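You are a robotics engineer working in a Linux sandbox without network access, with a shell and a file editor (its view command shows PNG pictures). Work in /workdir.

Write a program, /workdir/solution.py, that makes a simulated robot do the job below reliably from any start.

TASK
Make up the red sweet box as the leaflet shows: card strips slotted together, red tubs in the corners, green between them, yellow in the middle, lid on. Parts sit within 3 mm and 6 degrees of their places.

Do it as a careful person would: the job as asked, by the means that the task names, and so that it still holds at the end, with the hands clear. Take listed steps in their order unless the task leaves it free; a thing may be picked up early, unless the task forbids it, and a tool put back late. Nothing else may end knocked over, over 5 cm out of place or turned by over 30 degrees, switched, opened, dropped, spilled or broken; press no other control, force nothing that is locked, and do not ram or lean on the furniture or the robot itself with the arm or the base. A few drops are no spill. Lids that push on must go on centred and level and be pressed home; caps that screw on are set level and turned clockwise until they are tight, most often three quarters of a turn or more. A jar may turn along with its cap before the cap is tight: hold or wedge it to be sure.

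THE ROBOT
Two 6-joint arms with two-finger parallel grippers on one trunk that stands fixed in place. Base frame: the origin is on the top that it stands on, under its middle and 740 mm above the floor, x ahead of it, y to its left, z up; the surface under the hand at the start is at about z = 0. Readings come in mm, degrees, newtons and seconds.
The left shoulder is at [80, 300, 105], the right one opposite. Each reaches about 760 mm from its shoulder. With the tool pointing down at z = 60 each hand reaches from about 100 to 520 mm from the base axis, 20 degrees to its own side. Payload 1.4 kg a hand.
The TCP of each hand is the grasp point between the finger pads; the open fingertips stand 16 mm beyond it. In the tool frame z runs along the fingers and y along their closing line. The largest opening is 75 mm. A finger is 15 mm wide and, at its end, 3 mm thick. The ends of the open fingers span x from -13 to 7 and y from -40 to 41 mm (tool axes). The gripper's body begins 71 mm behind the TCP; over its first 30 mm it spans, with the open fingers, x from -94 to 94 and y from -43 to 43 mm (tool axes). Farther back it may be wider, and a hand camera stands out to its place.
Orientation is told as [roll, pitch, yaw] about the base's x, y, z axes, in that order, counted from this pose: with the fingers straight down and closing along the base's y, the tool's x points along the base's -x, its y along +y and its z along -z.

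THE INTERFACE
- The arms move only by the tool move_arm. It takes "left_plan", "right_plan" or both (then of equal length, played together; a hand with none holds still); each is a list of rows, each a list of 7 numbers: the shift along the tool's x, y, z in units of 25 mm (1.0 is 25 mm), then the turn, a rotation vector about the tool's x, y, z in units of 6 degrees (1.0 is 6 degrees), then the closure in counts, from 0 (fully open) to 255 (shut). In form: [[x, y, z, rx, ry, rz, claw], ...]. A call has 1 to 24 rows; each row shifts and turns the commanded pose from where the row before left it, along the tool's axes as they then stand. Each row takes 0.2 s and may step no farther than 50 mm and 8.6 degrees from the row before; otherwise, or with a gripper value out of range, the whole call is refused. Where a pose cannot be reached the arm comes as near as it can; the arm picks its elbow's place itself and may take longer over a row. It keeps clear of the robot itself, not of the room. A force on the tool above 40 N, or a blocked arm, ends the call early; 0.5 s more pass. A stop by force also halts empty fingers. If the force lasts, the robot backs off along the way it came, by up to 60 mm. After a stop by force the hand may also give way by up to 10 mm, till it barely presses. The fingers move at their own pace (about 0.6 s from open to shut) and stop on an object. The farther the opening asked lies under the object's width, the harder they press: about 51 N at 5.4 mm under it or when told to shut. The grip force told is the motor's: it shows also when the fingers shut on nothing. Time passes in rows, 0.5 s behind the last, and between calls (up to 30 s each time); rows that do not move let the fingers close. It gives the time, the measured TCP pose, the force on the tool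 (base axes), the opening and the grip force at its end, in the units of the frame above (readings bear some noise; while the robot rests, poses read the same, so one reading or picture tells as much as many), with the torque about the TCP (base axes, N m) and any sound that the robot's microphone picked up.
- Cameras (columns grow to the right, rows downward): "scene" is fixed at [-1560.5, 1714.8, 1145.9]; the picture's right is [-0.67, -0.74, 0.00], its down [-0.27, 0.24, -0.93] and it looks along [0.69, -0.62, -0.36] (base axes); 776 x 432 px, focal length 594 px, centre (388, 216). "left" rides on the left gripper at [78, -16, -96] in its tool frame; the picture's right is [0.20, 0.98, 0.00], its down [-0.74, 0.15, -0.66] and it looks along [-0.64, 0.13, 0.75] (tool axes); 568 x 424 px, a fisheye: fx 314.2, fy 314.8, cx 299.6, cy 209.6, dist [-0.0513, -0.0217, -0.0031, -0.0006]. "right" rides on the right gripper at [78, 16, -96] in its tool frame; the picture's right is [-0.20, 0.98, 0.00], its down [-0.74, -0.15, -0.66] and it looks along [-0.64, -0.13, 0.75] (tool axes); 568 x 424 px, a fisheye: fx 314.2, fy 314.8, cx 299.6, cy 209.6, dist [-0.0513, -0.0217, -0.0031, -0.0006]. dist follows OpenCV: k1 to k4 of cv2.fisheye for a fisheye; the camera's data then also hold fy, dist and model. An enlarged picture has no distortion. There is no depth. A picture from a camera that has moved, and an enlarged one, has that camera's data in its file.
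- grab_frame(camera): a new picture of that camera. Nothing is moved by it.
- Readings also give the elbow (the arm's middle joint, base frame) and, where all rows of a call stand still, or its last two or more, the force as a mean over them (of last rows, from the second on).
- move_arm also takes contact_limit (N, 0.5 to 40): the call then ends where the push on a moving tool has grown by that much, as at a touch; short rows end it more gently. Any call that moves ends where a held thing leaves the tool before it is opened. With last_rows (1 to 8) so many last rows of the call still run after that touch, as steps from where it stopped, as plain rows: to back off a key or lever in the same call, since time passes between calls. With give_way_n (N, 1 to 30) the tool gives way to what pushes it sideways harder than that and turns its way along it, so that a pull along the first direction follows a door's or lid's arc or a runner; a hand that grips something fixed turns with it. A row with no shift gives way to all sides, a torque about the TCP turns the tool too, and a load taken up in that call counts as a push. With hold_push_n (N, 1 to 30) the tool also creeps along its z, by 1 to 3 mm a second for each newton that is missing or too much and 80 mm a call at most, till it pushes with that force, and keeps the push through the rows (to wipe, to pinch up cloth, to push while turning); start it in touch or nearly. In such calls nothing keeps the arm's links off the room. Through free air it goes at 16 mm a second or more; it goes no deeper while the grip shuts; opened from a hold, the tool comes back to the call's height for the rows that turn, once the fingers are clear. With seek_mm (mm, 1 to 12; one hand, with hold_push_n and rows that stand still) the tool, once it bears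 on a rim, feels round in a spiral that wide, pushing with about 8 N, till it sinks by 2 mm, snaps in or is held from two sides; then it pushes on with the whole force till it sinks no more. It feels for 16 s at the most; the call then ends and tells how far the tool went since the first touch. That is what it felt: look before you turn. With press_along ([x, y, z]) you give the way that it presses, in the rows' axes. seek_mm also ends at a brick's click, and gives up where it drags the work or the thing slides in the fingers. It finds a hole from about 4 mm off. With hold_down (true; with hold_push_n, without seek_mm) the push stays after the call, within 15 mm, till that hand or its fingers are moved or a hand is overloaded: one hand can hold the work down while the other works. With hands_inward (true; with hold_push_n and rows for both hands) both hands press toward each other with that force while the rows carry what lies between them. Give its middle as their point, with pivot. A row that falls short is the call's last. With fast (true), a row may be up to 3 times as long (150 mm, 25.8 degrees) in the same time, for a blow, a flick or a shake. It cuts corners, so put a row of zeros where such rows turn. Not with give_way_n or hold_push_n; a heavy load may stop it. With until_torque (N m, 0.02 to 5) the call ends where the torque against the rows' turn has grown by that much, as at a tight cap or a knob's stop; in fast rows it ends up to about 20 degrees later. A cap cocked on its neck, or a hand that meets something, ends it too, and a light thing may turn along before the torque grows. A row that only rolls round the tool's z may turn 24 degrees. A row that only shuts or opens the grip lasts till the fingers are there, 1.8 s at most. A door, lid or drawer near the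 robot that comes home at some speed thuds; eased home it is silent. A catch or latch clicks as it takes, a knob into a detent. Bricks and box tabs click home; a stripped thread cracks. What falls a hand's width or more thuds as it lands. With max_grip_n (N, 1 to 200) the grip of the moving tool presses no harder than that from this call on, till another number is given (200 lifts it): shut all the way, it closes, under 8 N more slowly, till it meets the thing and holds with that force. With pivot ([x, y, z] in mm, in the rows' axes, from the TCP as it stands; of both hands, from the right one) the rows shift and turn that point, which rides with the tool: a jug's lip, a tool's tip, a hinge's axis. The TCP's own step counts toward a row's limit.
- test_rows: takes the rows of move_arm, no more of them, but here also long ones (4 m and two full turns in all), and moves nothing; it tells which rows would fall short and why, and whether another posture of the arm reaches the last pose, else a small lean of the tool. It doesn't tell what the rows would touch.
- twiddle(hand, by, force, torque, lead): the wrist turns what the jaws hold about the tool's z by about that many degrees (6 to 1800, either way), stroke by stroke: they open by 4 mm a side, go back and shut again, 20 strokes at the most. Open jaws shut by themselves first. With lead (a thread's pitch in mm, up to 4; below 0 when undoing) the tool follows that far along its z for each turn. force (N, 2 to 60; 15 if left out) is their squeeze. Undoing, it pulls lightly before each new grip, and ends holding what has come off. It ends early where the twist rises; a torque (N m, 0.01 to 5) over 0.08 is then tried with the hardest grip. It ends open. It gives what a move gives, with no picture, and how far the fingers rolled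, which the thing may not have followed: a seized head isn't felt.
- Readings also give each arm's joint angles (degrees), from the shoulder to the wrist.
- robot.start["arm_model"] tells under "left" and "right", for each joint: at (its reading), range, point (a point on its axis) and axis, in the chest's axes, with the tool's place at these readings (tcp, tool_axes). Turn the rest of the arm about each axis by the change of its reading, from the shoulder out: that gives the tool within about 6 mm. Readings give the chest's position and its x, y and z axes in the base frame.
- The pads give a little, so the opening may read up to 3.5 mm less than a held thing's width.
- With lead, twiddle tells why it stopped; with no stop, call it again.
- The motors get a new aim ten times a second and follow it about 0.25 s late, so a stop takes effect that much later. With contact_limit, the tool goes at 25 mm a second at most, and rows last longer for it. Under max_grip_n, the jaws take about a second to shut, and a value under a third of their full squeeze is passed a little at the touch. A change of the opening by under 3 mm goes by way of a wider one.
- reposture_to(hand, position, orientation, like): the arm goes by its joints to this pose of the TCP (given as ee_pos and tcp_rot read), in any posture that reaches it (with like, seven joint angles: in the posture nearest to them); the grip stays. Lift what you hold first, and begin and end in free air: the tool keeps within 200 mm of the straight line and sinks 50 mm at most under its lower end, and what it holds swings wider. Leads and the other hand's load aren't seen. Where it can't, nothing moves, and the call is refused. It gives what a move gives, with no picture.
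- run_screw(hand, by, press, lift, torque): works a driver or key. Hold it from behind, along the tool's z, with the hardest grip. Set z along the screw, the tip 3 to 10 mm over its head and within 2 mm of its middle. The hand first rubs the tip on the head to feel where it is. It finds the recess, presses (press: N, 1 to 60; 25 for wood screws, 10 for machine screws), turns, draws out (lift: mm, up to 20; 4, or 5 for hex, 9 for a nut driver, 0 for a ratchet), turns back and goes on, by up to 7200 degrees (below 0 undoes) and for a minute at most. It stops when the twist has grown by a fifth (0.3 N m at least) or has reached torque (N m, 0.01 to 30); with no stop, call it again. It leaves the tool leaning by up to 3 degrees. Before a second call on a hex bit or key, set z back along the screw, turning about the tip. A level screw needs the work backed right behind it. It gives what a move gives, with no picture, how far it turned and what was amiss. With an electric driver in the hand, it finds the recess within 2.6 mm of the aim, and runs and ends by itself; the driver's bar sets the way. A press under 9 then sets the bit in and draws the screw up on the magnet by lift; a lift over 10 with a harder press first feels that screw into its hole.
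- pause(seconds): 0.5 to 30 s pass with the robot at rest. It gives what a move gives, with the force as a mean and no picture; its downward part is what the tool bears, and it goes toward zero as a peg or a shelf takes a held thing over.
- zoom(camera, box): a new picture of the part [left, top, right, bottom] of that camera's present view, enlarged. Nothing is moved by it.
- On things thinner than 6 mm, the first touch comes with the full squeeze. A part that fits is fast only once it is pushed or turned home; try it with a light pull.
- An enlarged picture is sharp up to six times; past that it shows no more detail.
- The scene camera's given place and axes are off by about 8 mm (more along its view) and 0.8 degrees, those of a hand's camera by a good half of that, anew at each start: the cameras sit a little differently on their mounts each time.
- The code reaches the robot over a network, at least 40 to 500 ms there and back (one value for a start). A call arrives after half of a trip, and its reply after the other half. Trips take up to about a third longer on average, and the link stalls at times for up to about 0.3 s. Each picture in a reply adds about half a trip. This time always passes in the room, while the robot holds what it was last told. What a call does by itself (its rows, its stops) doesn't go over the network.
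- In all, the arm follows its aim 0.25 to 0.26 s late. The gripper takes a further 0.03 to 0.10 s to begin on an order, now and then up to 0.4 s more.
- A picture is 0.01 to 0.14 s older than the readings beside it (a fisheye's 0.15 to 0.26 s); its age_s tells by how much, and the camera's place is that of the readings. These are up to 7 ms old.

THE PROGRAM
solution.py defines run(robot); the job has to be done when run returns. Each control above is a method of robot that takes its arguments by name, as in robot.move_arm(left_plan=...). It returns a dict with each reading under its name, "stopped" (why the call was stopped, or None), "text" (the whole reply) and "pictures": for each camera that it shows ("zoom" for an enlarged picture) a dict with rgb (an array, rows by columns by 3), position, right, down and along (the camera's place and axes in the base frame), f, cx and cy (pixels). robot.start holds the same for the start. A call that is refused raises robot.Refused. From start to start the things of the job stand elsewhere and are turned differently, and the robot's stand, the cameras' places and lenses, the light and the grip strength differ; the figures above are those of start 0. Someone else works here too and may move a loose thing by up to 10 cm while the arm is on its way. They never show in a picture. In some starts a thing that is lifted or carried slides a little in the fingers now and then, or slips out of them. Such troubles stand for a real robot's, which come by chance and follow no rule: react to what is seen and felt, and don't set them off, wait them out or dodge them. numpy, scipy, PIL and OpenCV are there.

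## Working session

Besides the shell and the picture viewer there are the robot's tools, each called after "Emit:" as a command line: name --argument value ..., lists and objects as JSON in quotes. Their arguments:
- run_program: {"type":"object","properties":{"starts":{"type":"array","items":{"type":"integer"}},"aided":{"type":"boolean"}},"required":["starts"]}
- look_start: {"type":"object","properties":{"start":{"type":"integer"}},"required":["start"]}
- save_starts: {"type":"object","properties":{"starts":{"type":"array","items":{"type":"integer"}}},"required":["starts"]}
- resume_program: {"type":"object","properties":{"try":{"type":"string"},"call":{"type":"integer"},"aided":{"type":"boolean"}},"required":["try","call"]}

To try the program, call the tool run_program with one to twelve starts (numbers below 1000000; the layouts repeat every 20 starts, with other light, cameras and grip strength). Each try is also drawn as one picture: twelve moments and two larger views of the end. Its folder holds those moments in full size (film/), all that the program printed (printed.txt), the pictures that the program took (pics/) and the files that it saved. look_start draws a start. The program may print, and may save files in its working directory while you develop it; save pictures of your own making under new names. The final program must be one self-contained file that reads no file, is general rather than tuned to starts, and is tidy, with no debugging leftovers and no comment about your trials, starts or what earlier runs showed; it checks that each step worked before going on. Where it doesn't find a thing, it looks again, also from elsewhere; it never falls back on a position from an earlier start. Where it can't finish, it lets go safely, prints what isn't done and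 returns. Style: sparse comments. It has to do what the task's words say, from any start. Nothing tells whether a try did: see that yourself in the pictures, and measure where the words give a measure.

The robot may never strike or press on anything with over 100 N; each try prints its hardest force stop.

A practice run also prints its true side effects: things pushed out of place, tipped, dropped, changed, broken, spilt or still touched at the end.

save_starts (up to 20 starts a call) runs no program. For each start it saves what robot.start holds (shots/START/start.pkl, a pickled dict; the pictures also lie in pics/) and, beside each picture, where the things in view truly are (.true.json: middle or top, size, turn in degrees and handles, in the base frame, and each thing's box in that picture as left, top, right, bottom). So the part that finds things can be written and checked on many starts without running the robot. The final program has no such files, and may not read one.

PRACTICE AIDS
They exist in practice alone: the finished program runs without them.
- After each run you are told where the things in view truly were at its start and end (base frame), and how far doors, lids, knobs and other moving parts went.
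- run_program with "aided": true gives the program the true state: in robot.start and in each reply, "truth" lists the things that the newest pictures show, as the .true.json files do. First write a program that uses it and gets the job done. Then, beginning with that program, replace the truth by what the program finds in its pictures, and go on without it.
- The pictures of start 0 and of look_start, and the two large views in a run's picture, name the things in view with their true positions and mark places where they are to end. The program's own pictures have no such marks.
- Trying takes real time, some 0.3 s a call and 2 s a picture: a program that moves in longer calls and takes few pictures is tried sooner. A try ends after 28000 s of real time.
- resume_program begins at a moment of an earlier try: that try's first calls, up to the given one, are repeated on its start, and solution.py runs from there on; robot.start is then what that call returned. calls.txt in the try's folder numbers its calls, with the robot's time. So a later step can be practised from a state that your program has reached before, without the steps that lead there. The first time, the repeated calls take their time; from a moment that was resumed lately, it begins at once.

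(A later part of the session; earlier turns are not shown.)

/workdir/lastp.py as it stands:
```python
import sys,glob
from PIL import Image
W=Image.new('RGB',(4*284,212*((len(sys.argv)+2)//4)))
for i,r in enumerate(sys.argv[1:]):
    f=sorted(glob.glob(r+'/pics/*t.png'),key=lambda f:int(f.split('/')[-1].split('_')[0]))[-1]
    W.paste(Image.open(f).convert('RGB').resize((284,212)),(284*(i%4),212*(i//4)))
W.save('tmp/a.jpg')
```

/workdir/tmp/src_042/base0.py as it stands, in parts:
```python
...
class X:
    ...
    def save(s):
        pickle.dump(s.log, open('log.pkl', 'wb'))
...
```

Emit:
run_program --starts '[113,127,142,157,161,174,183,198,209,215,230,244]'

```text
start 113: the program ran to its end; ended at 811 s after 529 calls; force stops 0; side effects: none; picture: runs/042_start113/film.png
truly, at the start (base frame, mm): red sweet box middle [253.0, -154.0, 20.0], turned -88.0 degrees; slotted card strip middle [282.0, -301.0, 25.0], turned -2.0 degrees; slotted card strip middle [281.0, -331.0, 25.0], turned -2.0 degrees; slotted card strip middle [280.0, -361.0, 25.0], turned -2.0 degrees; slotted card strip middle [279.0, -391.0, 25.0], turned -2.0 degrees; pistachio tub middle [191.0, 214.0, 35.0], turned -115.0 degrees; red date tub middle [191.0, 130.0, 35.0], turned -68.0 degrees; red date tub middle [191.0, 46.0, 35.0], turned -71.0 degrees; kumquat tub middle [275.0, 214.0, 35.0], turned -74.0 degrees; pistachio tub middle [275.0, 130.0, 35.0], turned -77.0 degrees; red date tub middle [275.0, 46.0, 35.0], turned -80.0 degrees; pistachio tub middle [359.0, 214.0, 35.0], turned -83.0 degrees; pistachio tub middle [359.0, 130.0, 35.0], turned -86.0 degrees; red date tub middle [359.0, 46.0, 35.0], turned -89.0 degrees; sweet box lid middle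 [296.0, -585.0, 36.0], turned -95.0 degrees; strip rack middle [281.0, -346.0, 10.0], turned -92.0 degrees
truly, at the end (base frame, mm): red sweet box middle [253.0, -154.0, 20.0], turned -88.0 degrees; slotted card strip middle [252.0, -123.0, 23.0], turned 2.0 degrees; slotted card strip middle [254.0, -186.0, 23.0], turned 2.0 degrees; slotted card strip middle [285.0, -154.0, 23.0], turned 92.0 degrees; slotted card strip middle [222.0, -156.0, 23.0], turned 92.0 degrees; pistachio tub middle [250.0, -92.0, 33.0], turned -170.0 degrees; red date tub middle [319.0, -215.0, 33.0], turned -167.0 degrees; red date tub middle [192.0, -219.0, 33.0], turned -159.0 degrees; kumquat tub middle [253.0, -154.0, 33.0], turned -95.0 degrees; pistachio tub middle [316.0, -151.0, 33.0], turned -107.0 degrees; red date tub middle [187.0, -94.0, 33.0], turned 1.0 degrees; pistachio tub middle [189.0, -156.0, 33.0], turned -80.0 degrees; pistachio tub middle [255.0, -218.0, 33.0], turned -83.0 degrees; red date tub middle [314.0, -89.0, 33.0], turned -86.0 degrees; sweet box lid middle [253.0, -153.0, 58.0], turned 2.0 degrees; strip rack middle [281.0, -346.0, 10.0], turned -92.0 degrees
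The box is made up.

start 127: the program ran to its end; ended at 1163 s after 611 calls; force stops 0; side effects: none; picture: runs/042_start127/film.png
truly, at the start (base frame, mm): 
truly, at the end (base frame, mm): red sweet box middle [342.0, 69.0, 20.0], turned -89.0 degrees; slotted card strip middle [341.0, 100.0, 23.0], turned 1.0 degrees; slotted card strip middle [342.0, 38.0, 23.0], turned 1.0 degrees; slotted card strip middle [374.0, 70.0, 23.0], turned 91.0 degrees; slotted card strip middle [310.0, 69.0, 23.0], turned 91.0 degrees; pistachio tub middle [340.0, 133.0, 33.0], turned 156.0 degrees; red date tub middle [278.0, 132.0, 33.0], turned -33.0 degrees; red date tub middle [404.0, 133.0, 33.0], turned -25.0 degrees; kumquat tub middle [342.0, 68.0, 33.0], turned -151.0 degrees; pistachio tub middle [344.0, 7.0, 33.0], turned -121.0 degrees; red date tub middle [406.0, 6.0, 33.0], turned -123.0 degrees; pistachio tub middle [405.0, 71.0, 33.0], turned -148.0 degrees; pistachio tub middle [279.0, 68.0, 33.0], turned -118.0 degrees; red date tub middle [280.0, 5.0, 33.0], turned 138.0 degrees; sweet box lid middle [342.0, 70.0, 58.0], turned 1.0 degrees; white tub tray middle [325.0, 330.0, 7.0], turned -90.0 degrees
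The box is made up.

start 142: the program ran to its end; ended at 950 s after 505 calls; force stops 0; side effects: none; picture: runs/042_start142/film.png
truly, at the start (base frame, mm): 
truly, at the end (base frame, mm): red sweet box middle [244.0, -110.0, 20.0], turned -91.0 degrees; slotted card strip middle [245.0, -79.0, 23.0], turned -1.0 degrees; slotted card strip middle [243.0, -142.0, 23.0], turned -1.0 degrees; slotted card strip middle [276.0, -111.0, 23.0], turned 89.0 degrees; slotted card strip middle [213.0, -110.0, 23.0], turned 89.0 degrees; pistachio tub middle [245.0, -47.0, 33.0], turned -106.0 degrees; red date tub middle [309.0, -48.0, 33.0], turned -117.0 degrees; kumquat tub middle [245.0, -110.0, 33.0], turned -136.0 degrees; pistachio tub middle [243.0, -173.0, 33.0], turned -80.0 degrees; red date tub middle [181.0, -172.0, 33.0], turned -83.0 degrees; pistachio tub middle [180.0, -109.0, 33.0], turned -119.0 degrees; pistachio tub middle [308.0, -111.0, 33.0], turned -102.0 degrees; red date tub middle [182.0, -45.0, 33.0], turned -14.0 degrees; sweet box lid middle [244.0, -111.0, 58.0], turned -1.0 degrees; strip rack middle [276.0, -308.0, 10.0], turned -97.0 degrees; white tub tray middle [261.0, 170.0, 7.0], turned -91.0 degrees
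The box is made up.

start 157: the program ran to its end; ended at 855 s after 585 calls; force stops 0; side effects: none; picture: runs/042_start157/film.png
truly, at the start (base frame, mm): 
truly, at the end (base frame, mm): red sweet box middle [240.0, -91.0, 20.0], turned -94.0 degrees; slotted card strip middle [242.0, -59.0, 23.0], turned -4.0 degrees; slotted card strip middle [237.0, -122.0, 23.0], turned -4.0 degrees; slotted card strip middle [271.0, -93.0, 23.0], turned 86.0 degrees; slotted card strip middle [208.0, -89.0, 23.0], turned 86.0 degrees; pistachio tub middle [244.0, -29.0, 33.0], turned -106.0 degrees; red date tub middle [307.0, -32.0, 33.0], turned -112.0 degrees; red date tub middle [299.0, -158.0, 33.0], turned -173.0 degrees; kumquat tub middle [239.0, -91.0, 33.0], turned -131.0 degrees; pistachio tub middle [178.0, -86.0, 33.0], turned 45.0 degrees; red date tub middle [181.0, -24.0, 33.0], turned -3.0 degrees; pistachio tub middle [236.0, -153.0, 33.0], turned -140.0 degrees; pistachio tub middle [303.0, -94.0, 33.0], turned -99.0 degrees; red date tub middle [174.0, -150.0, 33.0], turned 168.0 degrees; sweet box lid middle [240.0, -90.0, 58.0], turned -4.0 degrees; strip rack middle [297.0, -297.0, 10.0], turned -80.0 degrees
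The box is made up.

start 161: the program ran to its end; ended at 841 s after 561 calls; force stops 0; side effects: none; picture: runs/042_start161/film.png
truly, at the start (base frame, mm): 
truly, at the end (base frame, mm): red sweet box middle [322.0, -53.0, 20.0], turned -94.0 degrees; slotted card strip middle [324.0, -21.0, 23.0], turned -4.0 degrees; slotted card strip middle [319.0, -84.0, 23.0], turned -4.0 degrees; slotted card strip middle [353.0, -55.0, 23.0], turned 86.0 degrees; slotted card strip middle [290.0, -51.0, 23.0], turned 86.0 degrees; pistachio tub middle [327.0, 10.0, 33.0], turned 153.0 degrees; red date tub middle [264.0, 14.0, 33.0], turned -160.0 degrees; red date tub middle [380.0, -120.0, 33.0], turned -175.0 degrees; kumquat tub middle [323.0, -52.0, 33.0], turned -127.0 degrees; pistachio tub middle [259.0, -48.0, 33.0], turned -79.0 degrees; red date tub middle [254.0, -112.0, 33.0], turned 176.0 degrees; pistachio tub middle [318.0, -115.0, 33.0], turned -141.0 degrees; pistachio tub middle [385.0, -57.0, 33.0], turned -133.0 degrees; red date tub middle [389.0, 5.0, 33.0], turned -132.0 degrees; sweet box lid middle [321.0, -53.0, 58.0], turned -4.0 degrees; strip rack middle [309.0, -262.0, 10.0], turned -88.0 degrees
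The box is made up.

start 174: the program ran to its end; ended at 827 s after 530 calls; force stops 0; side effects: none; picture: runs/042_start174/film.png
truly, at the start (base frame, mm): red sweet box middle [220.0, -140.0, 20.0], turned -89.0 degrees; slotted card strip middle [243.0, -303.0, 25.0], turned 14.0 degrees; slotted card strip middle [250.0, -332.0, 25.0], turned 14.0 degrees; slotted card strip middle [257.0, -361.0, 25.0], turned 14.0 degrees; slotted card strip middle [265.0, -390.0, 25.0], turned 14.0 degrees; pistachio tub middle [186.0, 212.0, 35.0], turned -117.0 degrees; red date tub middle [183.0, 128.0, 35.0], turned -70.0 degrees; red date tub middle [180.0, 44.0, 35.0], turned -73.0 degrees; kumquat tub middle [270.0, 209.0, 35.0], turned -76.0 degrees; pistachio tub middle [267.0, 125.0, 35.0], turned -79.0 degrees; red date tub middle [264.0, 41.0, 35.0], turned -82.0 degrees; pistachio tub middle [352.0, 221.0, 35.0], turned 11.0 degrees; pistachio tub middle [351.0, 122.0, 35.0], turned -88.0 degrees; red date tub middle [348.0, 38.0, 35.0], turned -91.0 degrees; sweet box lid middle [340.0, -604.0, 36.0], turned -60.0 degrees; sweet set leaflet middle [519.0, -146.0, 133.0], turned -91.0 degrees
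truly, at the end (base frame, mm): red sweet box middle [220.0, -140.0, 20.0], turned -89.0 degrees; slotted card strip middle [220.0, -108.0, 23.0], turned 1.0 degrees; slotted card strip middle [221.0, -171.0, 23.0], turned 1.0 degrees; slotted card strip middle [252.0, -139.0, 23.0], turned 91.0 degrees; slotted card strip middle [189.0, -140.0, 23.0], turned 91.0 degrees; pistachio tub middle [219.0, -77.0, 33.0], turned -174.0 degrees; red date tub middle [283.0, -75.0, 33.0], turned -82.0 degrees; red date tub middle [159.0, -204.0, 33.0], turned -160.0 degrees; kumquat tub middle [220.0, -140.0, 33.0], turned -100.0 degrees; pistachio tub middle [221.0, -202.0, 33.0], turned -47.0 degrees; red date tub middle [156.0, -78.0, 33.0], turned -4.0 degrees; pistachio tub middle [283.0, -139.0, 33.0], turned -34.0 degrees; pistachio tub middle [157.0, -141.0, 33.0], turned -88.0 degrees; red date tub middle [286.0, -202.0, 33.0], turned 179.0 degrees; sweet box lid middle [221.0, -140.0, 58.0], turned 1.0 degrees; strip rack middle [254.0, -347.0, 10.0], turned -76.0 degrees
The box is made up.

start 183: the program ran to its end; ended at 1071 s after 702 calls; force stops 0; side effects: none; picture: runs/042_start183/film.png
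truly, at the start (base frame, mm): red sweet box middle [395.0, -85.0, 20.0], turned -87.0 degrees; slotted card strip middle [402.0, -268.0, 25.0], turned 0.0 degrees; slotted card strip middle [401.0, -298.0, 25.0], turned 0.0 degrees; slotted card strip middle [401.0, -328.0, 25.0], turned 0.0 degrees; slotted card strip middle [401.0, -358.0, 25.0], turned 0.0 degrees; pistachio tub middle [291.0, 264.0, 35.0], turned -115.0 degrees; red date tub middle [291.0, 180.0, 35.0], turned -68.0 degrees; red date tub middle [291.0, 96.0, 35.0], turned -71.0 degrees; kumquat tub middle [375.0, 264.0, 35.0], turned -74.0 degrees; pistachio tub middle [375.0, 180.0, 35.0], turned -77.0 degrees; red date tub middle [375.0, 96.0, 35.0], turned -80.0 degrees; pistachio tub middle [458.0, 277.0, 35.0], turned -20.0 degrees; pistachio tub middle [461.0, 171.0, 35.0], turned 15.0 degrees; red date tub middle [459.0, 96.0, 35.0], turned -89.0 degrees; sweet box lid middle [438.0, -533.0, 36.0], turned -73.0 degrees; strip rack middle [401.0, -313.0, 10.0], turned -90.0 degrees
truly, at the end (base frame, mm): red sweet box middle [395.0, -85.0, 20.0], turned -87.0 degrees; slotted card strip middle [393.0, -54.0, 23.0], turned 3.0 degrees; slotted card strip middle [397.0, -117.0, 23.0], turned 3.0 degrees; slotted card strip middle [426.0, -83.0, 23.0], turned 93.0 degrees; slotted card strip middle [363.0, -87.0, 23.0], turned 93.0 degrees; pistachio tub middle [457.0, -82.0, 33.0], turned -158.0 degrees; red date tub middle [462.0, -145.0, 33.0], turned -168.0 degrees; red date tub middle [336.0, -152.0, 33.0], turned -160.0 degrees; kumquat tub middle [395.0, -86.0, 33.0], turned -130.0 degrees; pistachio tub middle [331.0, -89.0, 33.0], turned -74.0 degrees; red date tub middle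 [329.0, -27.0, 33.0], turned -1.0 degrees; pistachio tub middle [397.0, -149.0, 33.0], turned -63.0 degrees; pistachio tub middle [391.0, -23.0, 33.0], turned 4.0 degrees; red date tub middle [454.0, -20.0, 33.0], turned -99.0 degrees; sweet box lid middle [395.0, -85.0, 58.0], turned 3.0 degrees; strip rack middle [401.0, -313.0, 10.0], turned -90.0 degrees
The box is made up.

start 198: the program ran to its end; ended at 911 s after 565 calls; force stops 0; side effects: none; picture: runs/042_start198/film.png
truly, at the start (base frame, mm): 
truly, at the end (base frame, mm): red sweet box middle [328.0, 2.0, 20.0], turned -93.0 degrees; slotted card strip middle [330.0, 34.0, 23.0], turned -3.0 degrees; slotted card strip middle [327.0, -29.0, 23.0], turned -3.0 degrees; slotted card strip middle [359.0, 1.0, 23.0], turned 87.0 degrees; slotted card strip middle [297.0, 4.0, 23.0], turned 87.0 degrees; pistachio tub middle [265.0, 6.0, 33.0], turned -148.0 degrees; red date tub middle [268.0, 68.0, 33.0], turned 168.0 degrees; red date tub middle [394.0, 63.0, 33.0], turned 7.0 degrees; kumquat tub middle [328.0, 2.0, 33.0], turned -120.0 degrees; pistachio tub middle [325.0, -60.0, 33.0], turned -123.0 degrees; red date tub middle [388.0, -64.0, 33.0], turned -126.0 degrees; pistachio tub middle [331.0, 65.0, 33.0], turned -141.0 degrees; pistachio tub middle [391.0, -1.0, 33.0], turned -120.0 degrees; red date tub middle [263.0, -58.0, 33.0], turned 136.0 degrees; sweet box lid middle [328.0, 3.0, 58.0], turned -3.0 degrees; white tub tray middle [373.0, 266.0, 7.0], turned -87.0 degrees
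The box is made up.

start 209: the program ran to its end; ended at 1040 s after 654 calls; force stops 0; side effects: none; picture: runs/042_start209/film.png
truly, at the start (base frame, mm): 
truly, at the end (base frame, mm): red sweet box middle [323.0, -98.0, 20.0], turned -86.0 degrees; slotted card strip middle [320.0, -67.0, 23.0], turned 3.0 degrees; slotted card strip middle [324.0, -130.0, 23.0], turned 4.0 degrees; slotted card strip middle [354.0, -97.0, 23.0], turned 94.0 degrees; slotted card strip middle [291.0, -100.0, 23.0], turned 94.0 degrees; pistachio tub middle [319.0, -35.0, 33.0], turned 160.0 degrees; red date tub middle [390.0, -157.0, 33.0], turned -163.0 degrees; red date tub middle [255.0, -39.0, 33.0], turned 14.0 degrees; kumquat tub middle [323.0, -99.0, 33.0], turned -134.0 degrees; pistachio tub middle [327.0, -161.0, 33.0], turned -96.0 degrees; red date tub middle [264.0, -164.0, 33.0], turned -88.0 degrees; pistachio tub middle [385.0, -94.0, 33.0], turned -124.0 degrees; pistachio tub middle [259.0, -102.0, 33.0], turned -82.0 degrees; red date tub middle [381.0, -32.0, 33.0], turned -85.0 degrees; sweet box lid middle [322.0, -98.0, 58.0], turned 4.0 degrees; strip rack middle [316.0, -297.0, 10.0], turned -93.0 degrees
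The box is made up.

start 215: the program ran to its end; ended at 1097 s after 609 calls; force stops 0; side effects: none; picture: runs/042_start215/film.png
truly, at the start (base frame, mm): 
truly, at the end (base frame, mm): red sweet box middle [377.0, 3.0, 20.0], turned 100.0 degrees; slotted card strip middle [371.0, 34.0, 23.0], turned 10.0 degrees; slotted card strip middle [383.0, -28.0, 23.0], turned 10.0 degrees; slotted card strip middle [408.0, 10.0, 23.0], turned 100.0 degrees; slotted card strip middle [346.0, -2.0, 23.0], turned 100.0 degrees; pistachio tub middle [316.0, -7.0, 33.0], turned -136.0 degrees; red date tub middle [451.0, -46.0, 33.0], turned -102.0 degrees; red date tub middle [304.0, 53.0, 33.0], turned -150.0 degrees; kumquat tub middle [377.0, 4.0, 33.0], turned -120.0 degrees; pistachio tub middle [439.0, 15.0, 33.0], turned -111.0 degrees; red date tub middle [326.0, -71.0, 33.0], turned 156.0 degrees; pistachio tub middle [366.0, 66.0, 33.0], turned -128.0 degrees; pistachio tub middle [388.0, -58.0, 33.0], turned -132.0 degrees; red date tub middle [428.0, 77.0, 33.0], turned -32.0 degrees; sweet box lid middle [378.0, 3.0, 58.0], turned 10.0 degrees; white tub tray middle [375.0, 280.0, 7.0], turned -90.0 degrees
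The box is made up.

start 230: the program ran to its end; ended at 937 s after 657 calls; force stops 0; side effects: none; picture: runs/042_start230/film.png
truly, at the start (base frame, mm): 
truly, at the end (base frame, mm): red sweet box middle [281.0, -135.0, 20.0], turned -92.0 degrees; slotted card strip middle [282.0, -104.0, 23.0], turned -2.0 degrees; slotted card strip middle [279.0, -166.0, 23.0], turned -2.0 degrees; slotted card strip middle [312.0, -137.0, 23.0], turned 88.0 degrees; slotted card strip middle [249.0, -134.0, 23.0], turned 88.0 degrees; pistachio tub middle [283.0, -73.0, 33.0], turned -171.0 degrees; red date tub middle [346.0, -74.0, 33.0], turned -80.0 degrees; red date tub middle [216.0, -195.0, 33.0], turned 178.0 degrees; kumquat tub middle [281.0, -135.0, 33.0], turned -130.0 degrees; pistachio tub middle [278.0, -197.0, 33.0], turned -76.0 degrees; red date tub middle [220.0, -69.0, 33.0], turned -1.0 degrees; pistachio tub middle [343.0, -137.0, 33.0], turned -137.0 degrees; pistachio tub middle [218.0, -133.0, 33.0], turned -116.0 degrees; red date tub middle [342.0, -200.0, 33.0], turned -178.0 degrees; sweet box lid middle [281.0, -135.0, 58.0], turned -2.0 degrees; strip rack middle [286.0, -349.0, 10.0], turned -93.0 degrees
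The box is made up.

start 244: the program ran to its end; ended at 1027 s after 634 calls; force stops 0; side effects: none; picture: runs/042_start244/film.png
truly, at the start (base frame, mm): red sweet box middle [347.0, 2.0, 20.0], turned -94.0 degrees; slotted card strip middle [370.0, -150.0, 25.0], turned 0.0 degrees; slotted card strip middle [370.0, -180.0, 25.0], turned 0.0 degrees; slotted card strip middle [370.0, -210.0, 25.0], turned 0.0 degrees; slotted card strip middle [370.0, -240.0, 25.0], turned 0.0 degrees; pistachio tub middle [291.0, 364.0, 35.0], turned -115.0 degrees; red date tub middle [291.0, 280.0, 35.0], turned -68.0 degrees; red date tub middle [291.0, 196.0, 35.0], turned -71.0 degrees; kumquat tub middle [375.0, 364.0, 35.0], turned -74.0 degrees; pistachio tub middle [375.0, 280.0, 35.0], turned -77.0 degrees; red date tub middle [375.0, 196.0, 35.0], turned -80.0 degrees; pistachio tub middle [463.0, 379.0, 35.0], turned 30.0 degrees; pistachio tub middle [459.0, 280.0, 35.0], turned -86.0 degrees; red date tub middle [459.0, 196.0, 35.0], turned -89.0 degrees; sweet box lid middle [378.0, -410.0, 36.0], turned -108.0 degrees; white tub tray middle [375.0, 280.0, 7.0], turned -90.0 degrees
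truly, at the end (base frame, mm): red sweet box middle [347.0, 2.0, 20.0], turned -94.0 degrees; slotted card strip middle [349.0, 34.0, 23.0], turned -4.0 degrees; slotted card strip middle [344.0, -29.0, 23.0], turned -4.0 degrees; slotted card strip middle [378.0, 0.0, 23.0], turned 86.0 degrees; slotted card strip middle [315.0, 5.0, 23.0], turned 86.0 degrees; pistachio tub middle [284.0, 7.0, 33.0], turned -153.0 degrees; red date tub middle [289.0, 70.0, 33.0], turned -40.0 degrees; red date tub middle [404.0, -65.0, 33.0], turned -87.0 degrees; kumquat tub middle [347.0, 2.0, 33.0], turned -124.0 degrees; pistachio tub middle [342.0, -61.0, 33.0], turned -126.0 degrees; red date tub middle [279.0, -56.0, 33.0], turned 173.0 degrees; pistachio tub middle [351.0, 65.0, 33.0], turned -32.0 degrees; pistachio tub middle [410.0, -2.0, 33.0], turned -124.0 degrees; red date tub middle [415.0, 61.0, 33.0], turned 50.0 degrees; sweet box lid middle [347.0, 1.0, 58.0], turned -4.0 degrees; white tub tray middle [375.0, 280.0, 7.0], turned -90.0 degrees
The box is made up.
```

```bash
cd /workdir && cat > tmp/f.py <<'EOF'
import numpy as np
R={
113:((253,-154),-88,[252,-123,254,-186,285,-154,222,-156],'grrygrggr',[250,-92,319,-215,192,-219,253,-154,316,-151,187,-94,189,-156,255,-218,314,-89],(253,-153)),
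127:((342,69),-89,[341,100,342,38,374,70,310,69],'grrygrggr',[340,133,278,132,404,133,342,68,344,7,406,6,405,71,279,68,280,5],(342,70)),
142:((244,-110),-91,[245,-79,243,-142,276,-111,213,-110],'grygrggr',[245,-47,309,-48,245,-110,243,-173,181,-172,180,-109,308,-111,182,-45],(244,-111)),
157:((240,-91),-94,[242,-59,237,-122,271,-93,208,-89],'grrygrggr',[244,-29,307,-32,299,-158,239,-91,178,-86,181,-24,236,-153,303,-94,174,-150],(240,-90)),
161:((322,-53),-94,[324,-21,319,-84,353,-55,290,-51],'grrygrggr',[327,10,264,14,380,-120,323,-52,259,-48,254,-112,318,-115,385,-57,389,5],(321,-53)),
174:((220,-140),-89,[220,-108,221,-171,252,-139,189,-140],'grrygrggr',[219,-77,283,-75,159,-204,220,-140,221,-202,156,-78,283,-139,157,-141,286,-202],(221,-140)),
183:((395,-85),-87,[393,-54,397,-117,426,-83,363,-87],'grrygrggr',[457,-82,462,-145,336,-152,395,-86,331,-89,329,-27,397,-149,391,-23,454,-20],(395,-85)),
198:((328,2),-93,[330,34,327,-29,359,1,297,4],'grrygrggr',[265,6,268,68,394,63,328,2,325,-60,388,-64,331,65,391,-1,263,-58],(328,3)),
209:((323,-98),-86,[320,-67,324,-130,354,-97,291,-100],'grrygrggr',[319,-35,390,-157,255,-39,323,-99,327,-161,264,-164,385,-94,259,-102,381,-32],(322,-98)),
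215:((377,3),-80,[371,34,383,-28,408,10,346,-2],'grrygrggr',[316,-7,451,-46,304,53,377,4,439,15,326,-71,366,66,388,-58,428,77],(378,3)),
230:((281,-135),-92,[282,-104,279,-166,312,-137,249,-134],'grrygrggr',[283,-73,346,-74,216,-195,281,-135,278,-197,220,-69,343,-137,218,-133,342,-200],(281,-135)),
244:((347,2),-94,[349,34,344,-29,378,0,315,5],'grrygrggr',[284,7,289,70,404,-65,347,2,342,-61,279,-56,351,65,410,-2,415,61],(347,1))}
for k,(b,t,s,cols,tubs,lid) in R.items():
    a=np.radians(t+90);M=np.array([[np.cos(a),np.sin(a)],[-np.sin(a),np.cos(a)]])
    d=(np.reshape(tubs,(-1,2))-b)@M.T;c=np.round(d/63); e=(np.reshape(s,(-1,2))-b)@M.T
    print(k,len(d),'colours ok',''.join('ygr'[int(x)] for x in abs(c).sum(1))==cols,'tub max %.1f'%np.linalg.norm(d-63*c,axis=1).max(),'strip max %.1f'%np.linalg.norm(e-31.5*np.round(e/31.5),axis=1).max(),'lid %.1f'%np.hypot(*np.subtract(lid,b)))
EOF
python3 tmp/f.py; ls runs/042_start183 | head; cat runs/042_start183/printed.txt; head -5 runs/042_start183/calls.txt; cat runs/042_start183/pics/$(ls runs/042_start183/pics | grep json | tail -1); python3 lastp.py runs/042_start{113,127,142,157,161,174,183,198,209,215,230,244}
```

```text
113 9 colours ok True tub max 1.3 strip max 1.2 lid 1.0
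127 9 colours ok True tub max 1.4 strip max 0.7 lid 1.0
142 8 colours ok True tub max 1.1 strip max 0.7 lid 1.0
157 9 colours ok True tub max 1.4 strip max 0.9 lid 1.0
161 9 colours ok True tub max 1.4 strip max 0.9 lid 1.0
174 9 colours ok True tub max 1.9 strip max 0.7 lid 1.0
183 9 colours ok True tub max 1.7 strip max 0.6 lid 0.0
198 9 colours ok True tub max 1.4 strip max 0.8 lid 1.0
209 9 colours ok True tub max 1.4 strip max 1.3 lid 1.0
215 9 colours ok True tub max 2.3 strip max 1.5 lid 1.0
230 9 colours ok True tub max 1.3 strip max 1.0 lid 0.0
244 9 colours ok True tub max 1.5 strip max 1.0 lid 1.0
calls.txt
film
film.png
pics
printed.txt
solution.py
The box is made up.
1 1.3 s move_arm
2 1.5 s grab_frame
3 3.2 s move_arm
4 3.4 s grab_frame
5 7.2 s move_arm
{"position": [297.2, -117.0, 203.8], "right": [-0.3554, 0.9324, 0.0663], "down": [0.532, 0.1434, 0.8345], "along": [0.7686, 0.3318, -0.5469], "f": 314.2, "cx": 299.6, "cy": 209.6, "fy": 314.8, "dist": [-0.0513, -0.0217, -0.0031, -0.0006], "model": "fisheye", "age_s": 0.182}
```

View /workdir/tmp/a.jpg

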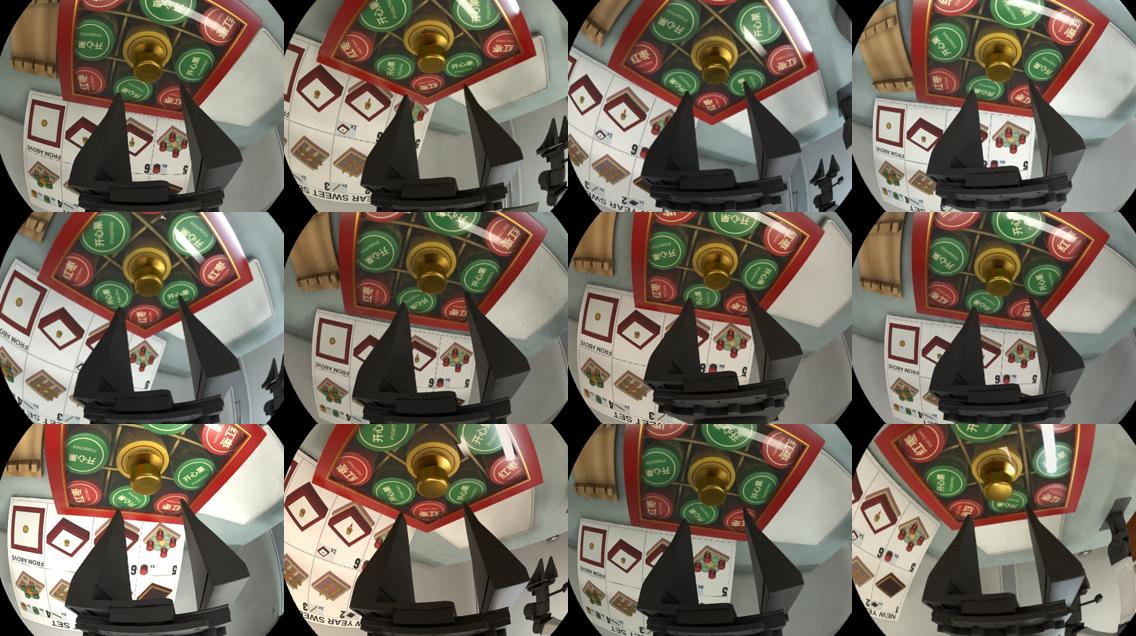

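```bash
cd /workdir && cat > takes.py <<'EOF'
import sys,glob,json,numpy as np
for r in sys.argv[1:]:
    c=[l.split() for l in open(r+'/calls.txt')]; n=[x[3] for x in c]; out=[]
    for i in range(len(n)-2):
        if n[i:i+3]==['pause','move_arm','grab_frame']:
            k=int(c[i+2][0]); fs=[f for f in glob.glob(f'{r}/pics/*.json') if int(f.split('/')[-1].split('_')[0]) in (k,)]
            if not fs: out.append(f'{k}?'); continue
            j=json.load(open(fs[0])); R=np.array([j['right'],j['down'],j['along']]); left='left' in fs[0]; s=1 if left else -1
            A=np.array([[.2*s,.98,0],[-.74,.15*s,-.66],[-.64,.13*s,.75]]); tcp=np.array(j['position'])+R.T@A@np.array([-78,16*s,96+46])
            out.append(f"{k}{'L' if left else 'R'}({tcp[0]:.0f},{tcp[1]:.0f})")
    print(r[5:],len(out),' '.join(out))
EOF
python3 takes.py runs/041_start82; grep -c TAKE runs/041_start82/trace.txt; python3 takes.py runs/042_*
```

```text
041_start82 15 54R(226,-121) 86R(240,-69) 118? 154? 187R(273,-326) 226? 264? 304? 333? 385? 417L(189,-108) 450? 478? 506? 538?
15
042_start113 15 54? 83? 115R(247,-180) 149? 184R(277,-359) 215? 219? 248? 288? 333? 366? 391? 418? 448R(180,-87) 487?
042_start127 14 70? 106? 183? 221R(320,-200) 264? 306L(321,413) 330? 356? 389? 427? 459? 492? 524? 571?
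042_start142 14 54R(228,-117) 80? 106R(277,-292) 136? 172? 209? 249? 274? 308? 340? 377? 405? 431? 476?
042_start157 15 55? 88? 115? 145? 182? 222L(284,263) 251? 280? 319? 361L(371,169) 396? 426? 484? 514L(158,-183) 545?
042_start161 15 54? 83? 113? 145? 181R(306,-279) 224L(318,295) 263? 296L(324,-128) 331? 365L(266,-54) 405? 444? 482? 486? 525?
042_start174 14 54? 82? 113R(220,-168) 150? 187? 219? 254? 296? 333L(180,-138) 372L(300,-139) 400L(229,-71) 424? 458R(152,-67) 498R(291,-203)
042_start183 16 65? 99? 130R(403,-298) 162R(403,-363) 210? 252? 278? 311? 351? 394? 425? 477? 506? 543R(343,-145) 586? 634?
042_start198 14 58R(310,-11) 87? 116R(359,-195) 156R(290,5) 193R(364,-228) 231? 272? 301? 334? 368? 391? 423? 476L(469,191) 529?
042_start209 16 64? 103R(316,-76) 150? 192? 230? 250? 291? 328L(327,-138) 367L(332,-207) 397? 442? 473? 507? 534R(252,-46) 571? 619?
042_start215 14 64? 98R(370,31) 130? 175? 209? 243L(350,19) 277? 315? 352? 396? 433L(373,55) 473? 513L(307,45) 555L(430,76)
042_start230 16 55? 87? 113R(283,-333) 145? 185R(311,-142) 237? 273? 381? 422R(248,-161) 426R(345,-142) 471? 503? 526? 556? 589R(214,-70) 628R(349,-214)
042_start244 15 70R(356,-48) 106? 143R(345,-35) 193? 238R(377,-215) 277? 317? 360L(390,277) 396? 422? 446? 477? 510L(414,-72) 539? 584?
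```

```bash
cd /workdir && ls runs/042_start113/pics | grep json | sed -n 1,30p | tr '\n' ' '; ls runs/042_start113/pics | grep -c json; grep -c "grab_frame\|zoom" runs/042_start113/calls.txt;  grep "grab_frame\|zoom" runs/042_start113/calls.txt | head -30 | cut -d' ' -f1 | tr '\n' ' '
```

```text
000_left.json 000_right.json 000_scene.json 002_left.json 004_right.json 011_left.json 015_left.json 019_left.json 023_left.json 027_left.json 030_left.json 034_left.json 041_right.json 045_right.json 049_right.json 053_right.json 056_right.json 060_right.json 064_right.json 069_right.json 073_right.json 075_zoom.json 080_right.json 081_zoom.json 099_right.json 104_right.json 107_right.json 109_zoom.json 114_right.json 115_zoom.json 124
121
2 4 9 12 15 18 21 24 27 32 35 38 41 44 47 50 54 57 59 63 64 79 83 86 88 92 93 97 98 111 
```

```bash
cd /workdir && python3 - <<'EOF'
s=open('takes.py').read()
s=s.replace("fs=[f for f in glob.glob(f'{r}/pics/*.json') if int(f.split('/')[-1].split('_')[0]) in (k,)]","fs=[sorted(glob.glob(f'{r}/pics/*.json'),key=lambda f:int(f.split('/')[-1].split('_')[0]))[3:][sum(x in ('grab_frame','zoom') for x in n[:i+2])]]")
s=s.replace("""f"{k}{'L' if left else 'R'}(""","""f"{'L' if left else 'R'}(""")
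open('takes.py','w').write(s)
EOF
python3 takes.py runs/041_start82; grep TAKE runs/041_start82/trace.txt | sed 's/.*TAKE//; s/tool.*//' | tr -s ' ' | tr '\n' ';'; echo; python3 takes.py runs/042_*
```

```text
041_start82 15 R(282,-265) R(278,-294) R(265,-357) R(273,-326) L(272,257) R(269,188) L(274,169) L(363,160) L(354,252) L(175,257) L(276,77) R(170,102) R(351,107) R(172,199) R(365,-575)
 strip right at [ 283. -262.2 42. ] ; strip right at [ 269.8 -289.7 42. ] ; strip right at [ 261.2 -349.7 42. ] ; strip right at [ 265.2 -321.9 42. ] ; yellow tub left at [269.9 245.5 60.1] ; green tub right at [267. 161.6 62.1] ; green tub left at [262.9 167.2 62.8] ; green tub left at [350.2 159.9 59.6] ; green tub left at [349. 244.2 62.3] ; green tub left at [179.9 250.6 58.9] ; red tub left at [261.6 76.2 60.6] ; red tub right at [174.2 85. 61.5] ; red tub right at [344.4 79.6 60.4] ; red tub right at [178.6 169.9 60.2] ; lid right at [ 347.8 -569.6 -0.6] ;
042_start113 15 R(279,-298) R(278,-330) R(275,-389) R(277,-361) L(287,204) R(286,140) R(373,147) R(311,208) L(366,205) L(195,215) R(190,41) R(278,49) R(193,134) R(374,58) R(298,-590)
042_start127 14 R(346,-116) R(330,-143) R(319,-202) R(333,-175) L(321,413) L(247,418) L(420,326) L(331,326) L(416,413) L(238,326) L(409,243) L(338,246) L(237,246) R(352,-387)
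042_start142 14 R(281,-259) R(276,-294) R(268,-357) R(272,-326) L(275,257) R(259,194) L(363,161) L(352,253) L(182,253) L(272,77) R(167,105) R(352,105) R(176,199) R(368,-574)
042_start157 15 R(282,-256) R(288,-285) R(298,-342) R(292,-315) L(290,268) L(380,263) L(276,173) L(173,-104) L(371,169) L(188,283) R(204,89) L(378,81) R(295,98) R(203,182) R(298,-535)
042_start161 15 R(303,-217) R(305,-250) R(305,-309) R(305,-280) L(321,298) L(411,296) L(410,208) L(321,206) L(234,297) L(329,118) R(239,132) L(234,212) L(414,120) L(414,208) R(367,-498)
042_start174 14 R(234,-306) R(248,-334) R(261,-395) R(254,-365) L(287,207) R(276,144) L(367,122) L(369,224) L(199,219) R(178,47) R(268,51) R(358,50) R(185,142) R(341,-611)
042_start183 16 R(402,-266) R(401,-299) R(400,-362) R(403,-332) L(391,265) L(380,178) L(330,-40) L(465,277) R(327,-7) L(312,262) L(471,166) R(289,118) R(378,125) R(290,222) L(474,83) R(443,-548)
042_start198 14 R(369,-165) R(359,-199) R(352,-258) R(363,-227) L(378,352) L(477,277) L(390,270) L(456,357) L(290,350) L(289,263) L(310,172) L(467,183) L(396,188) R(476,-471)
042_start209 16 R(317,-253) R(312,-286) R(309,-345) R(310,-316) L(350,246) L(337,246) L(334,136) L(424,242) L(409,137) L(242,251) R(325,80) R(238,77) R(250,168) R(235,173) L(398,61) R(437,-539)
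042_start215 14 R(357,-157) R(360,-190) R(353,-249) R(367,-218) L(383,367) L(475,286) L(392,282) L(289,367) L(465,361) L(317,281) L(296,192) L(473,195) L(391,191) R(324,-430)
042_start230 16 R(283,-301) R(281,-333) R(279,-392) R(281,-362) L(350,205) R(330,137) L(436,204) R(345,-142) L(418,118) L(404,201) L(256,201) R(242,30) R(330,47) R(426,49) R(257,133) R(323,-548)
042_start244 15 R(378,-154) R(368,-185) R(368,-244) R(376,-216) L(375,362) L(470,277) L(390,277) L(464,377) L(296,364) L(287,278) L(303,190) L(388,188) L(473,198) L(421,51) R(394,-413)
```

```bash
cd /workdir && sed -n '226,254p;503,538p' runs/042_start209/calls.txt | awk '{printf "%s:%s:%s ", $1,$2,substr($4,1,1)}'; python3 - <<'EOF'
import glob
from PIL import Image,ImageDraw
r='runs/042_start209'
c=[l.split() for l in open(r+'/calls.txt')]; ks=[int(x[0]) for x in c if x[3] in('grab_frame','zoom')]
fs=sorted(glob.glob(f'{r}/pics/*.png'),key=lambda f:int(f.split('/')[-1].split('_')[0]))[3:]
sel=[(k,f) for k,f in zip(ks,fs) if 230<=k<=256][:8]+[(k,f) for k,f in zip(ks,fs) if 507<=k<=540][:8]
W=Image.new('RGB',(4*300,224*((len(sel)+3)//4)))
for i,(k,f) in enumerate(sel):
    im=Image.open(f).convert('RGB').resize((300,224)); ImageDraw.Draw(im).text((3,3),str(k),fill='white'); W.paste(im,(i%4*300,i//4*224))
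W.save('tmp/a.jpg',quality=88)
EOF
```

```text
226:361.2:g 227:365.8:m 228:367.0:p 229:368.3:m 230:368.5:g 231:370.7:m 232:371.8:m 233:372.9:m 234:374.0:m 235:375.2:m 236:377.1:m 237:377.3:g 238:378.9:m 239:380.0:m 240:381.1:m 241:381.3:g 242:383.8:m 243:388.1:m 244:390.0:m 245:391.2:p 246:391.4:g 247:397.4:m 248:398.6:p 249:400.3:m 250:400.5:g 251:402.6:m 252:404.7:m 253:404.9:g 254:406.5:m 503:783.5:g 504:789.9:m 505:791.1:p 506:792.4:m 507:792.7:g 508:794.8:m 509:795.9:m 510:797.0:m 511:798.9:m 512:799.1:g 513:801.6:m 514:805.3:m 515:807.5:m 516:813.0:m 517:814.9:m 518:816.1:p 519:821.6:m 520:822.5:m 521:823.7:p 522:823.9:g 523:827.7:m 524:828.9:p 525:829.1:g 526:835.2:m 527:836.4:p 528:841.2:m 529:842.4:p 530:842.5:g 531:846.1:m 532:847.3:p 533:849.1:m 534:849.3:g 535:851.2:m 536:853.1:m 537:853.3:g 538:854.8:m 
```

View /workdir/tmp/a.jpg

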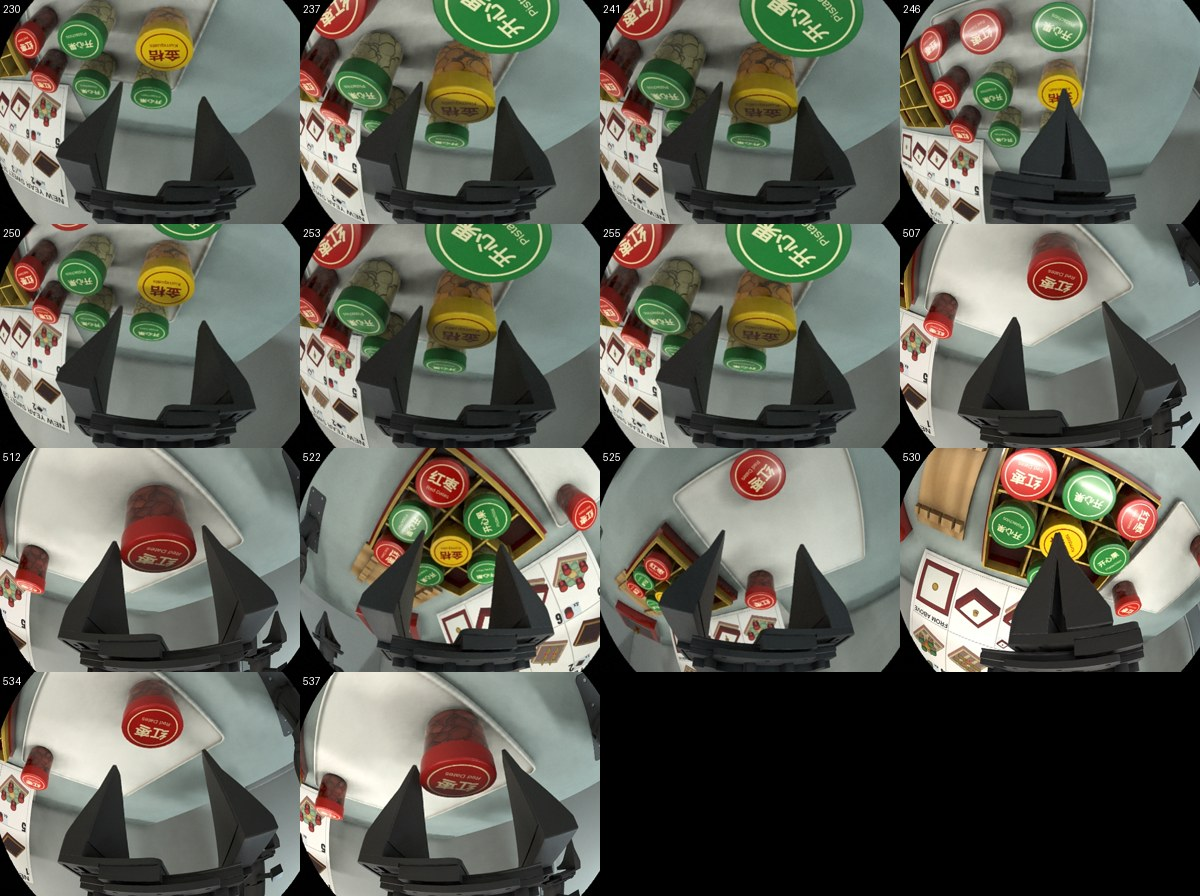

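```bash
cd /workdir && python3 - <<'EOF'
import glob
from PIL import Image,ImageDraw
sel=[]
for s,lo,hi,keep in ((230,273,384,None),(157,251,283,None),(244,510,542,None),(183,252,280,None),(183,311,353,None)):
    r=f'runs/042_start{s}'
    c=[l.split() for l in open(r+'/calls.txt')]; ks=[int(x[0]) for x in c if x[3] in('grab_frame','zoom')]
    fs=sorted(glob.glob(f'{r}/pics/*.png'),key=lambda f:int(f.split('/')[-1].split('_')[0]))[3:]
    x=[(s,k,f) for k,f in zip(ks,fs) if lo<=k<=hi]; print(s,[k for _,k,_ in x])
    x=x[1:4]+x[-4:-1] if len(x)>=7 else x[-6:]
    sel+=x+[None]*(6-len(x))
W=Image.new('RGB',(6*220,165*(len(sel)//6)))
for i,e in enumerate(sel):
    if e:
        im=Image.open(e[2]).convert('RGB').resize((220,165)); ImageDraw.Draw(im).text((3,3),f'{e[0]}:{e[1]}',fill='white'); W.paste(im,(i%6*220,i//6*165))
W.save('tmp/a.jpg',quality=88)
EOF
```

```text
230 [273, 276, 279, 284, 292, 302, 309, 316, 323, 330, 340, 343, 350, 360, 367, 371, 377, 381, 384]
157 [251, 254, 259, 262, 269, 275, 280]
244 [510, 514, 519, 524, 528, 532, 535, 539]
183 [252, 256, 261, 264, 268, 274, 278]
183 [311, 317, 320, 325, 329, 333, 341, 347, 351]
```

View /workdir/tmp/a.jpg

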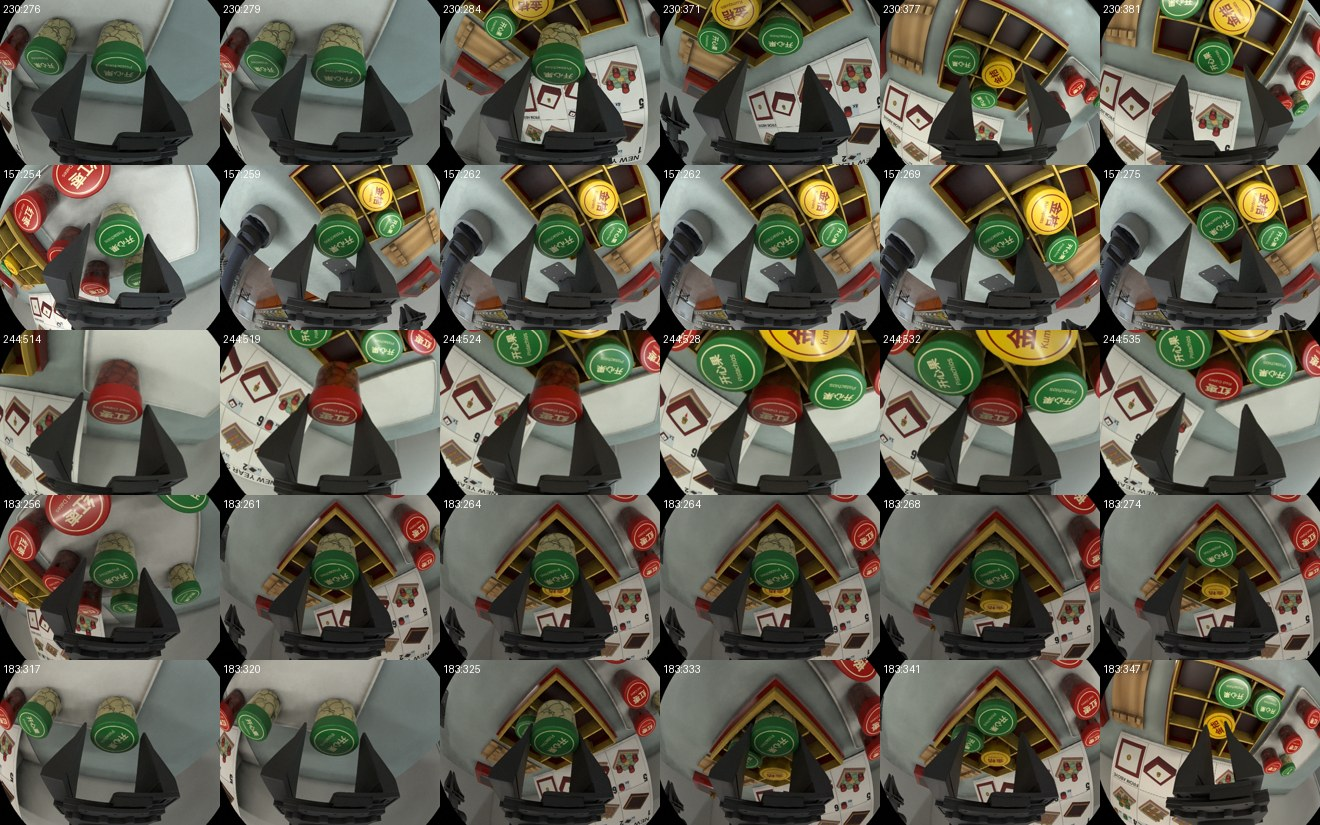

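```bash
cd /workdir && sed -n '280,384p' runs/042_start230/calls.txt | awk '{printf "%s%s ", $1,substr($4,1,1)}'; python3 - <<'EOF'
import glob,json
from PIL import Image,ImageDraw
r='runs/042_start230'
c=[l.split() for l in open(r+'/calls.txt')]; ks=[int(x[0]) for x in c if x[3] in('grab_frame','zoom')]
fs=sorted(glob.glob(f'{r}/pics/*.png'),key=lambda f:int(f.split('/')[-1].split('_')[0]))[3:]
sel=[(k,f) for k,f in zip(ks,fs) if 284<=k<=371]
W=Image.new('RGB',(5*260,194*3)); print()
for i,(k,f) in enumerate(sel):
    im=Image.open(f).convert('RGB').resize((260,194)); ImageDraw.Draw(im).text((3,3),str(k),fill='white'); W.paste(im,(i%5*260,i//5*194))
    j=json.load(open(f[:-3]+'json')); print(k,j['position'],j['along'])
W.save('tmp/a.jpg',quality=88)
EOF
grep -h "TAKE\|RELEASE\|TROUBLE" runs/035_start90/trace.txt | sed -n 9,20p | cut -c1-130;  grep -h "TAKE\|RELEASE\|TROUBLE" runs/035_start70/trace.txt | sed -n 9,20p | cut -c1-130
```

```text
280m 281m 282m 283p 284g 285m 286m 287m 288m 289m 290m 291m 292g 293m 294m 295m 296m 297m 298m 299m 300m 301m 302g 303m 304m 305m 306m 307m 308m 309g 310m 311m 312m 313m 314m 315m 316g 317m 318m 319m 320m 321m 322m 323g 324m 325m 326m 327m 328m 329m 330g 331m 332m 333m 334m 335m 336m 337m 338m 339p 340g 341m 342p 343g 344m 345m 346m 347m 348m 349m 350g 351m 352m 353m 354m 355m 356m 357m 358m 359m 360g 361m 362m 363m 364m 365m 366m 367g 368m 369m 370m 371g 372m 373m 374p 375m 376p 377g 378m 379p 380m 381g 382m 383m 384g 
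284 [242.2, -82.9, 191.1] [0.7059, -0.6093, -0.3613]
292 [246.4, -90.7, 165.2] [0.6982, -0.594, -0.3997]
302 [246.9, -90.0, 130.9] [0.7053, -0.5896, -0.3938]
309 [246.7, -86.6, 134.9] [0.7146, -0.595, -0.3681]
316 [246.5, -84.6, 128.7] [0.7087, -0.5927, -0.3828]
323 [247.6, -86.7, 134.0] [0.711, -0.5981, -0.3697]
330 [246.5, -84.5, 129.4] [0.7067, -0.5943, -0.3838]
340 [180.2, -0.4, 207.9] [0.4956, -0.7843, -0.3731]
343 [259.8, -66.3, 193.5] [0.5794, -0.7451, -0.3306]
350 [264.0, -69.2, 167.6] [0.5781, -0.7226, -0.379]
360 [264.1, -69.8, 131.2] [0.58, -0.7207, -0.3797]
367 [263.7, -68.6, 129.3] [0.5792, -0.7231, -0.3764]
371 [263.4, -70.3, 167.9] [0.5864, -0.727, -0.3571]
[213 p57 ] TAKE yellow tub left at [305.7 229.2  62.4] tool [-0. 20. -0.]
[257 p65 ] RELEASE yellow tub tool [-56.1  20.5  -0.2] load in box [ 0.1 -0.5 61.5  0.1 -0. ]
[260 p66 ] TAKE green tub left at [305.3 148.2  58.5] tool [-33.  30.   0.]
[286 p71 ] RELEASE green tub tool [-56.4  31.    0.1] load in box [ -0.2 -63.2  61.2  -0.   -0.1]
[289 p72 ] TAKE green tub left at [391.5 238.4  54.7] tool [-0. 20. -0.]
[326 p79 ] RELEASE green tub tool [-44.5  20.    0. ] load in box [63.4 -0.1 63.3  0.   0.1]
[329 p80 ] TAKE green tub left at [393.5 149.5  60.1] tool [-33.  10.   0.]
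[366 p88 ] RELEASE green tub tool [-32.4  10.6   0. ] load in box [-62.6   0.1  61.5   0.1  -0.2]
[369 p89 ] TAKE green tub left at [224.  223.2  62.5] tool [-0. 10.  0.]
[415 p97 ] RELEASE green tub tool [-56.5   9.7  -0.8] load in box [-0.2 63.  61.1  0.1  0.2]
[424 p99 ] TAKE red tub right at [226.2  44.4  58.4] tool [-0. -0.  0.]
[451 p105] RELEASE red tub tool [-32.5  -0.1  -0. ] load in box [-63.  -63.4  62.5  -0.2   0.3]
[193 p48 ] TAKE yellow tub left at [304.5 228.1  61.7] tool [-0. 20. -0.]
[231 p55 ] RELEASE yellow tub tool [-56.2  19.9  -0.1] load in box [-0.   0.2 62.8  0.1 -0.1]
[234 p56 ] TAKE green tub left at [302.6 148.   58.2] tool [-33.  30.   0.]
[262 p62 ] RELEASE green tub tool [-56.1  30.5   0.2] load in box [  0.2 -63.6  62.2  -0.   -0.1]
[265 p63 ] TAKE green tub left at [387.1 236.9  58.2] tool [-0. 20. -0.]
[370 p79 ] RELEASE green tub tool [-56.6  19.2  -0. ] load in box [62.2 -0.9 63.  -0.  -0.1]
[373 p80 ] TAKE green tub left at [394.9 143.4  61.4] tool [-33.  10.   0.]
[398 p85 ] RELEASE green tub tool [-32.5  11.9  -0.6] load in box [-62.8   0.   62.2  -0.2   0.2]
[401 p86 ] TAKE green tub left at [218.2 222.4  58.5] tool [-0. 10.  0.]
[475 p98 ] RELEASE green tub tool [-89.2   9.7  -0.8] load in box [-0.1 63.  62.1 -0.  -0.1]
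[484 p100] TAKE red tub right at [231.1  38.4  60. ] tool [57. 10.  0.]
[503 p105] RELEASE red tub tool [-32.8  10.4   0.1] load in box [-62.8 -63.3  62.8  -0.2   0.2]
```

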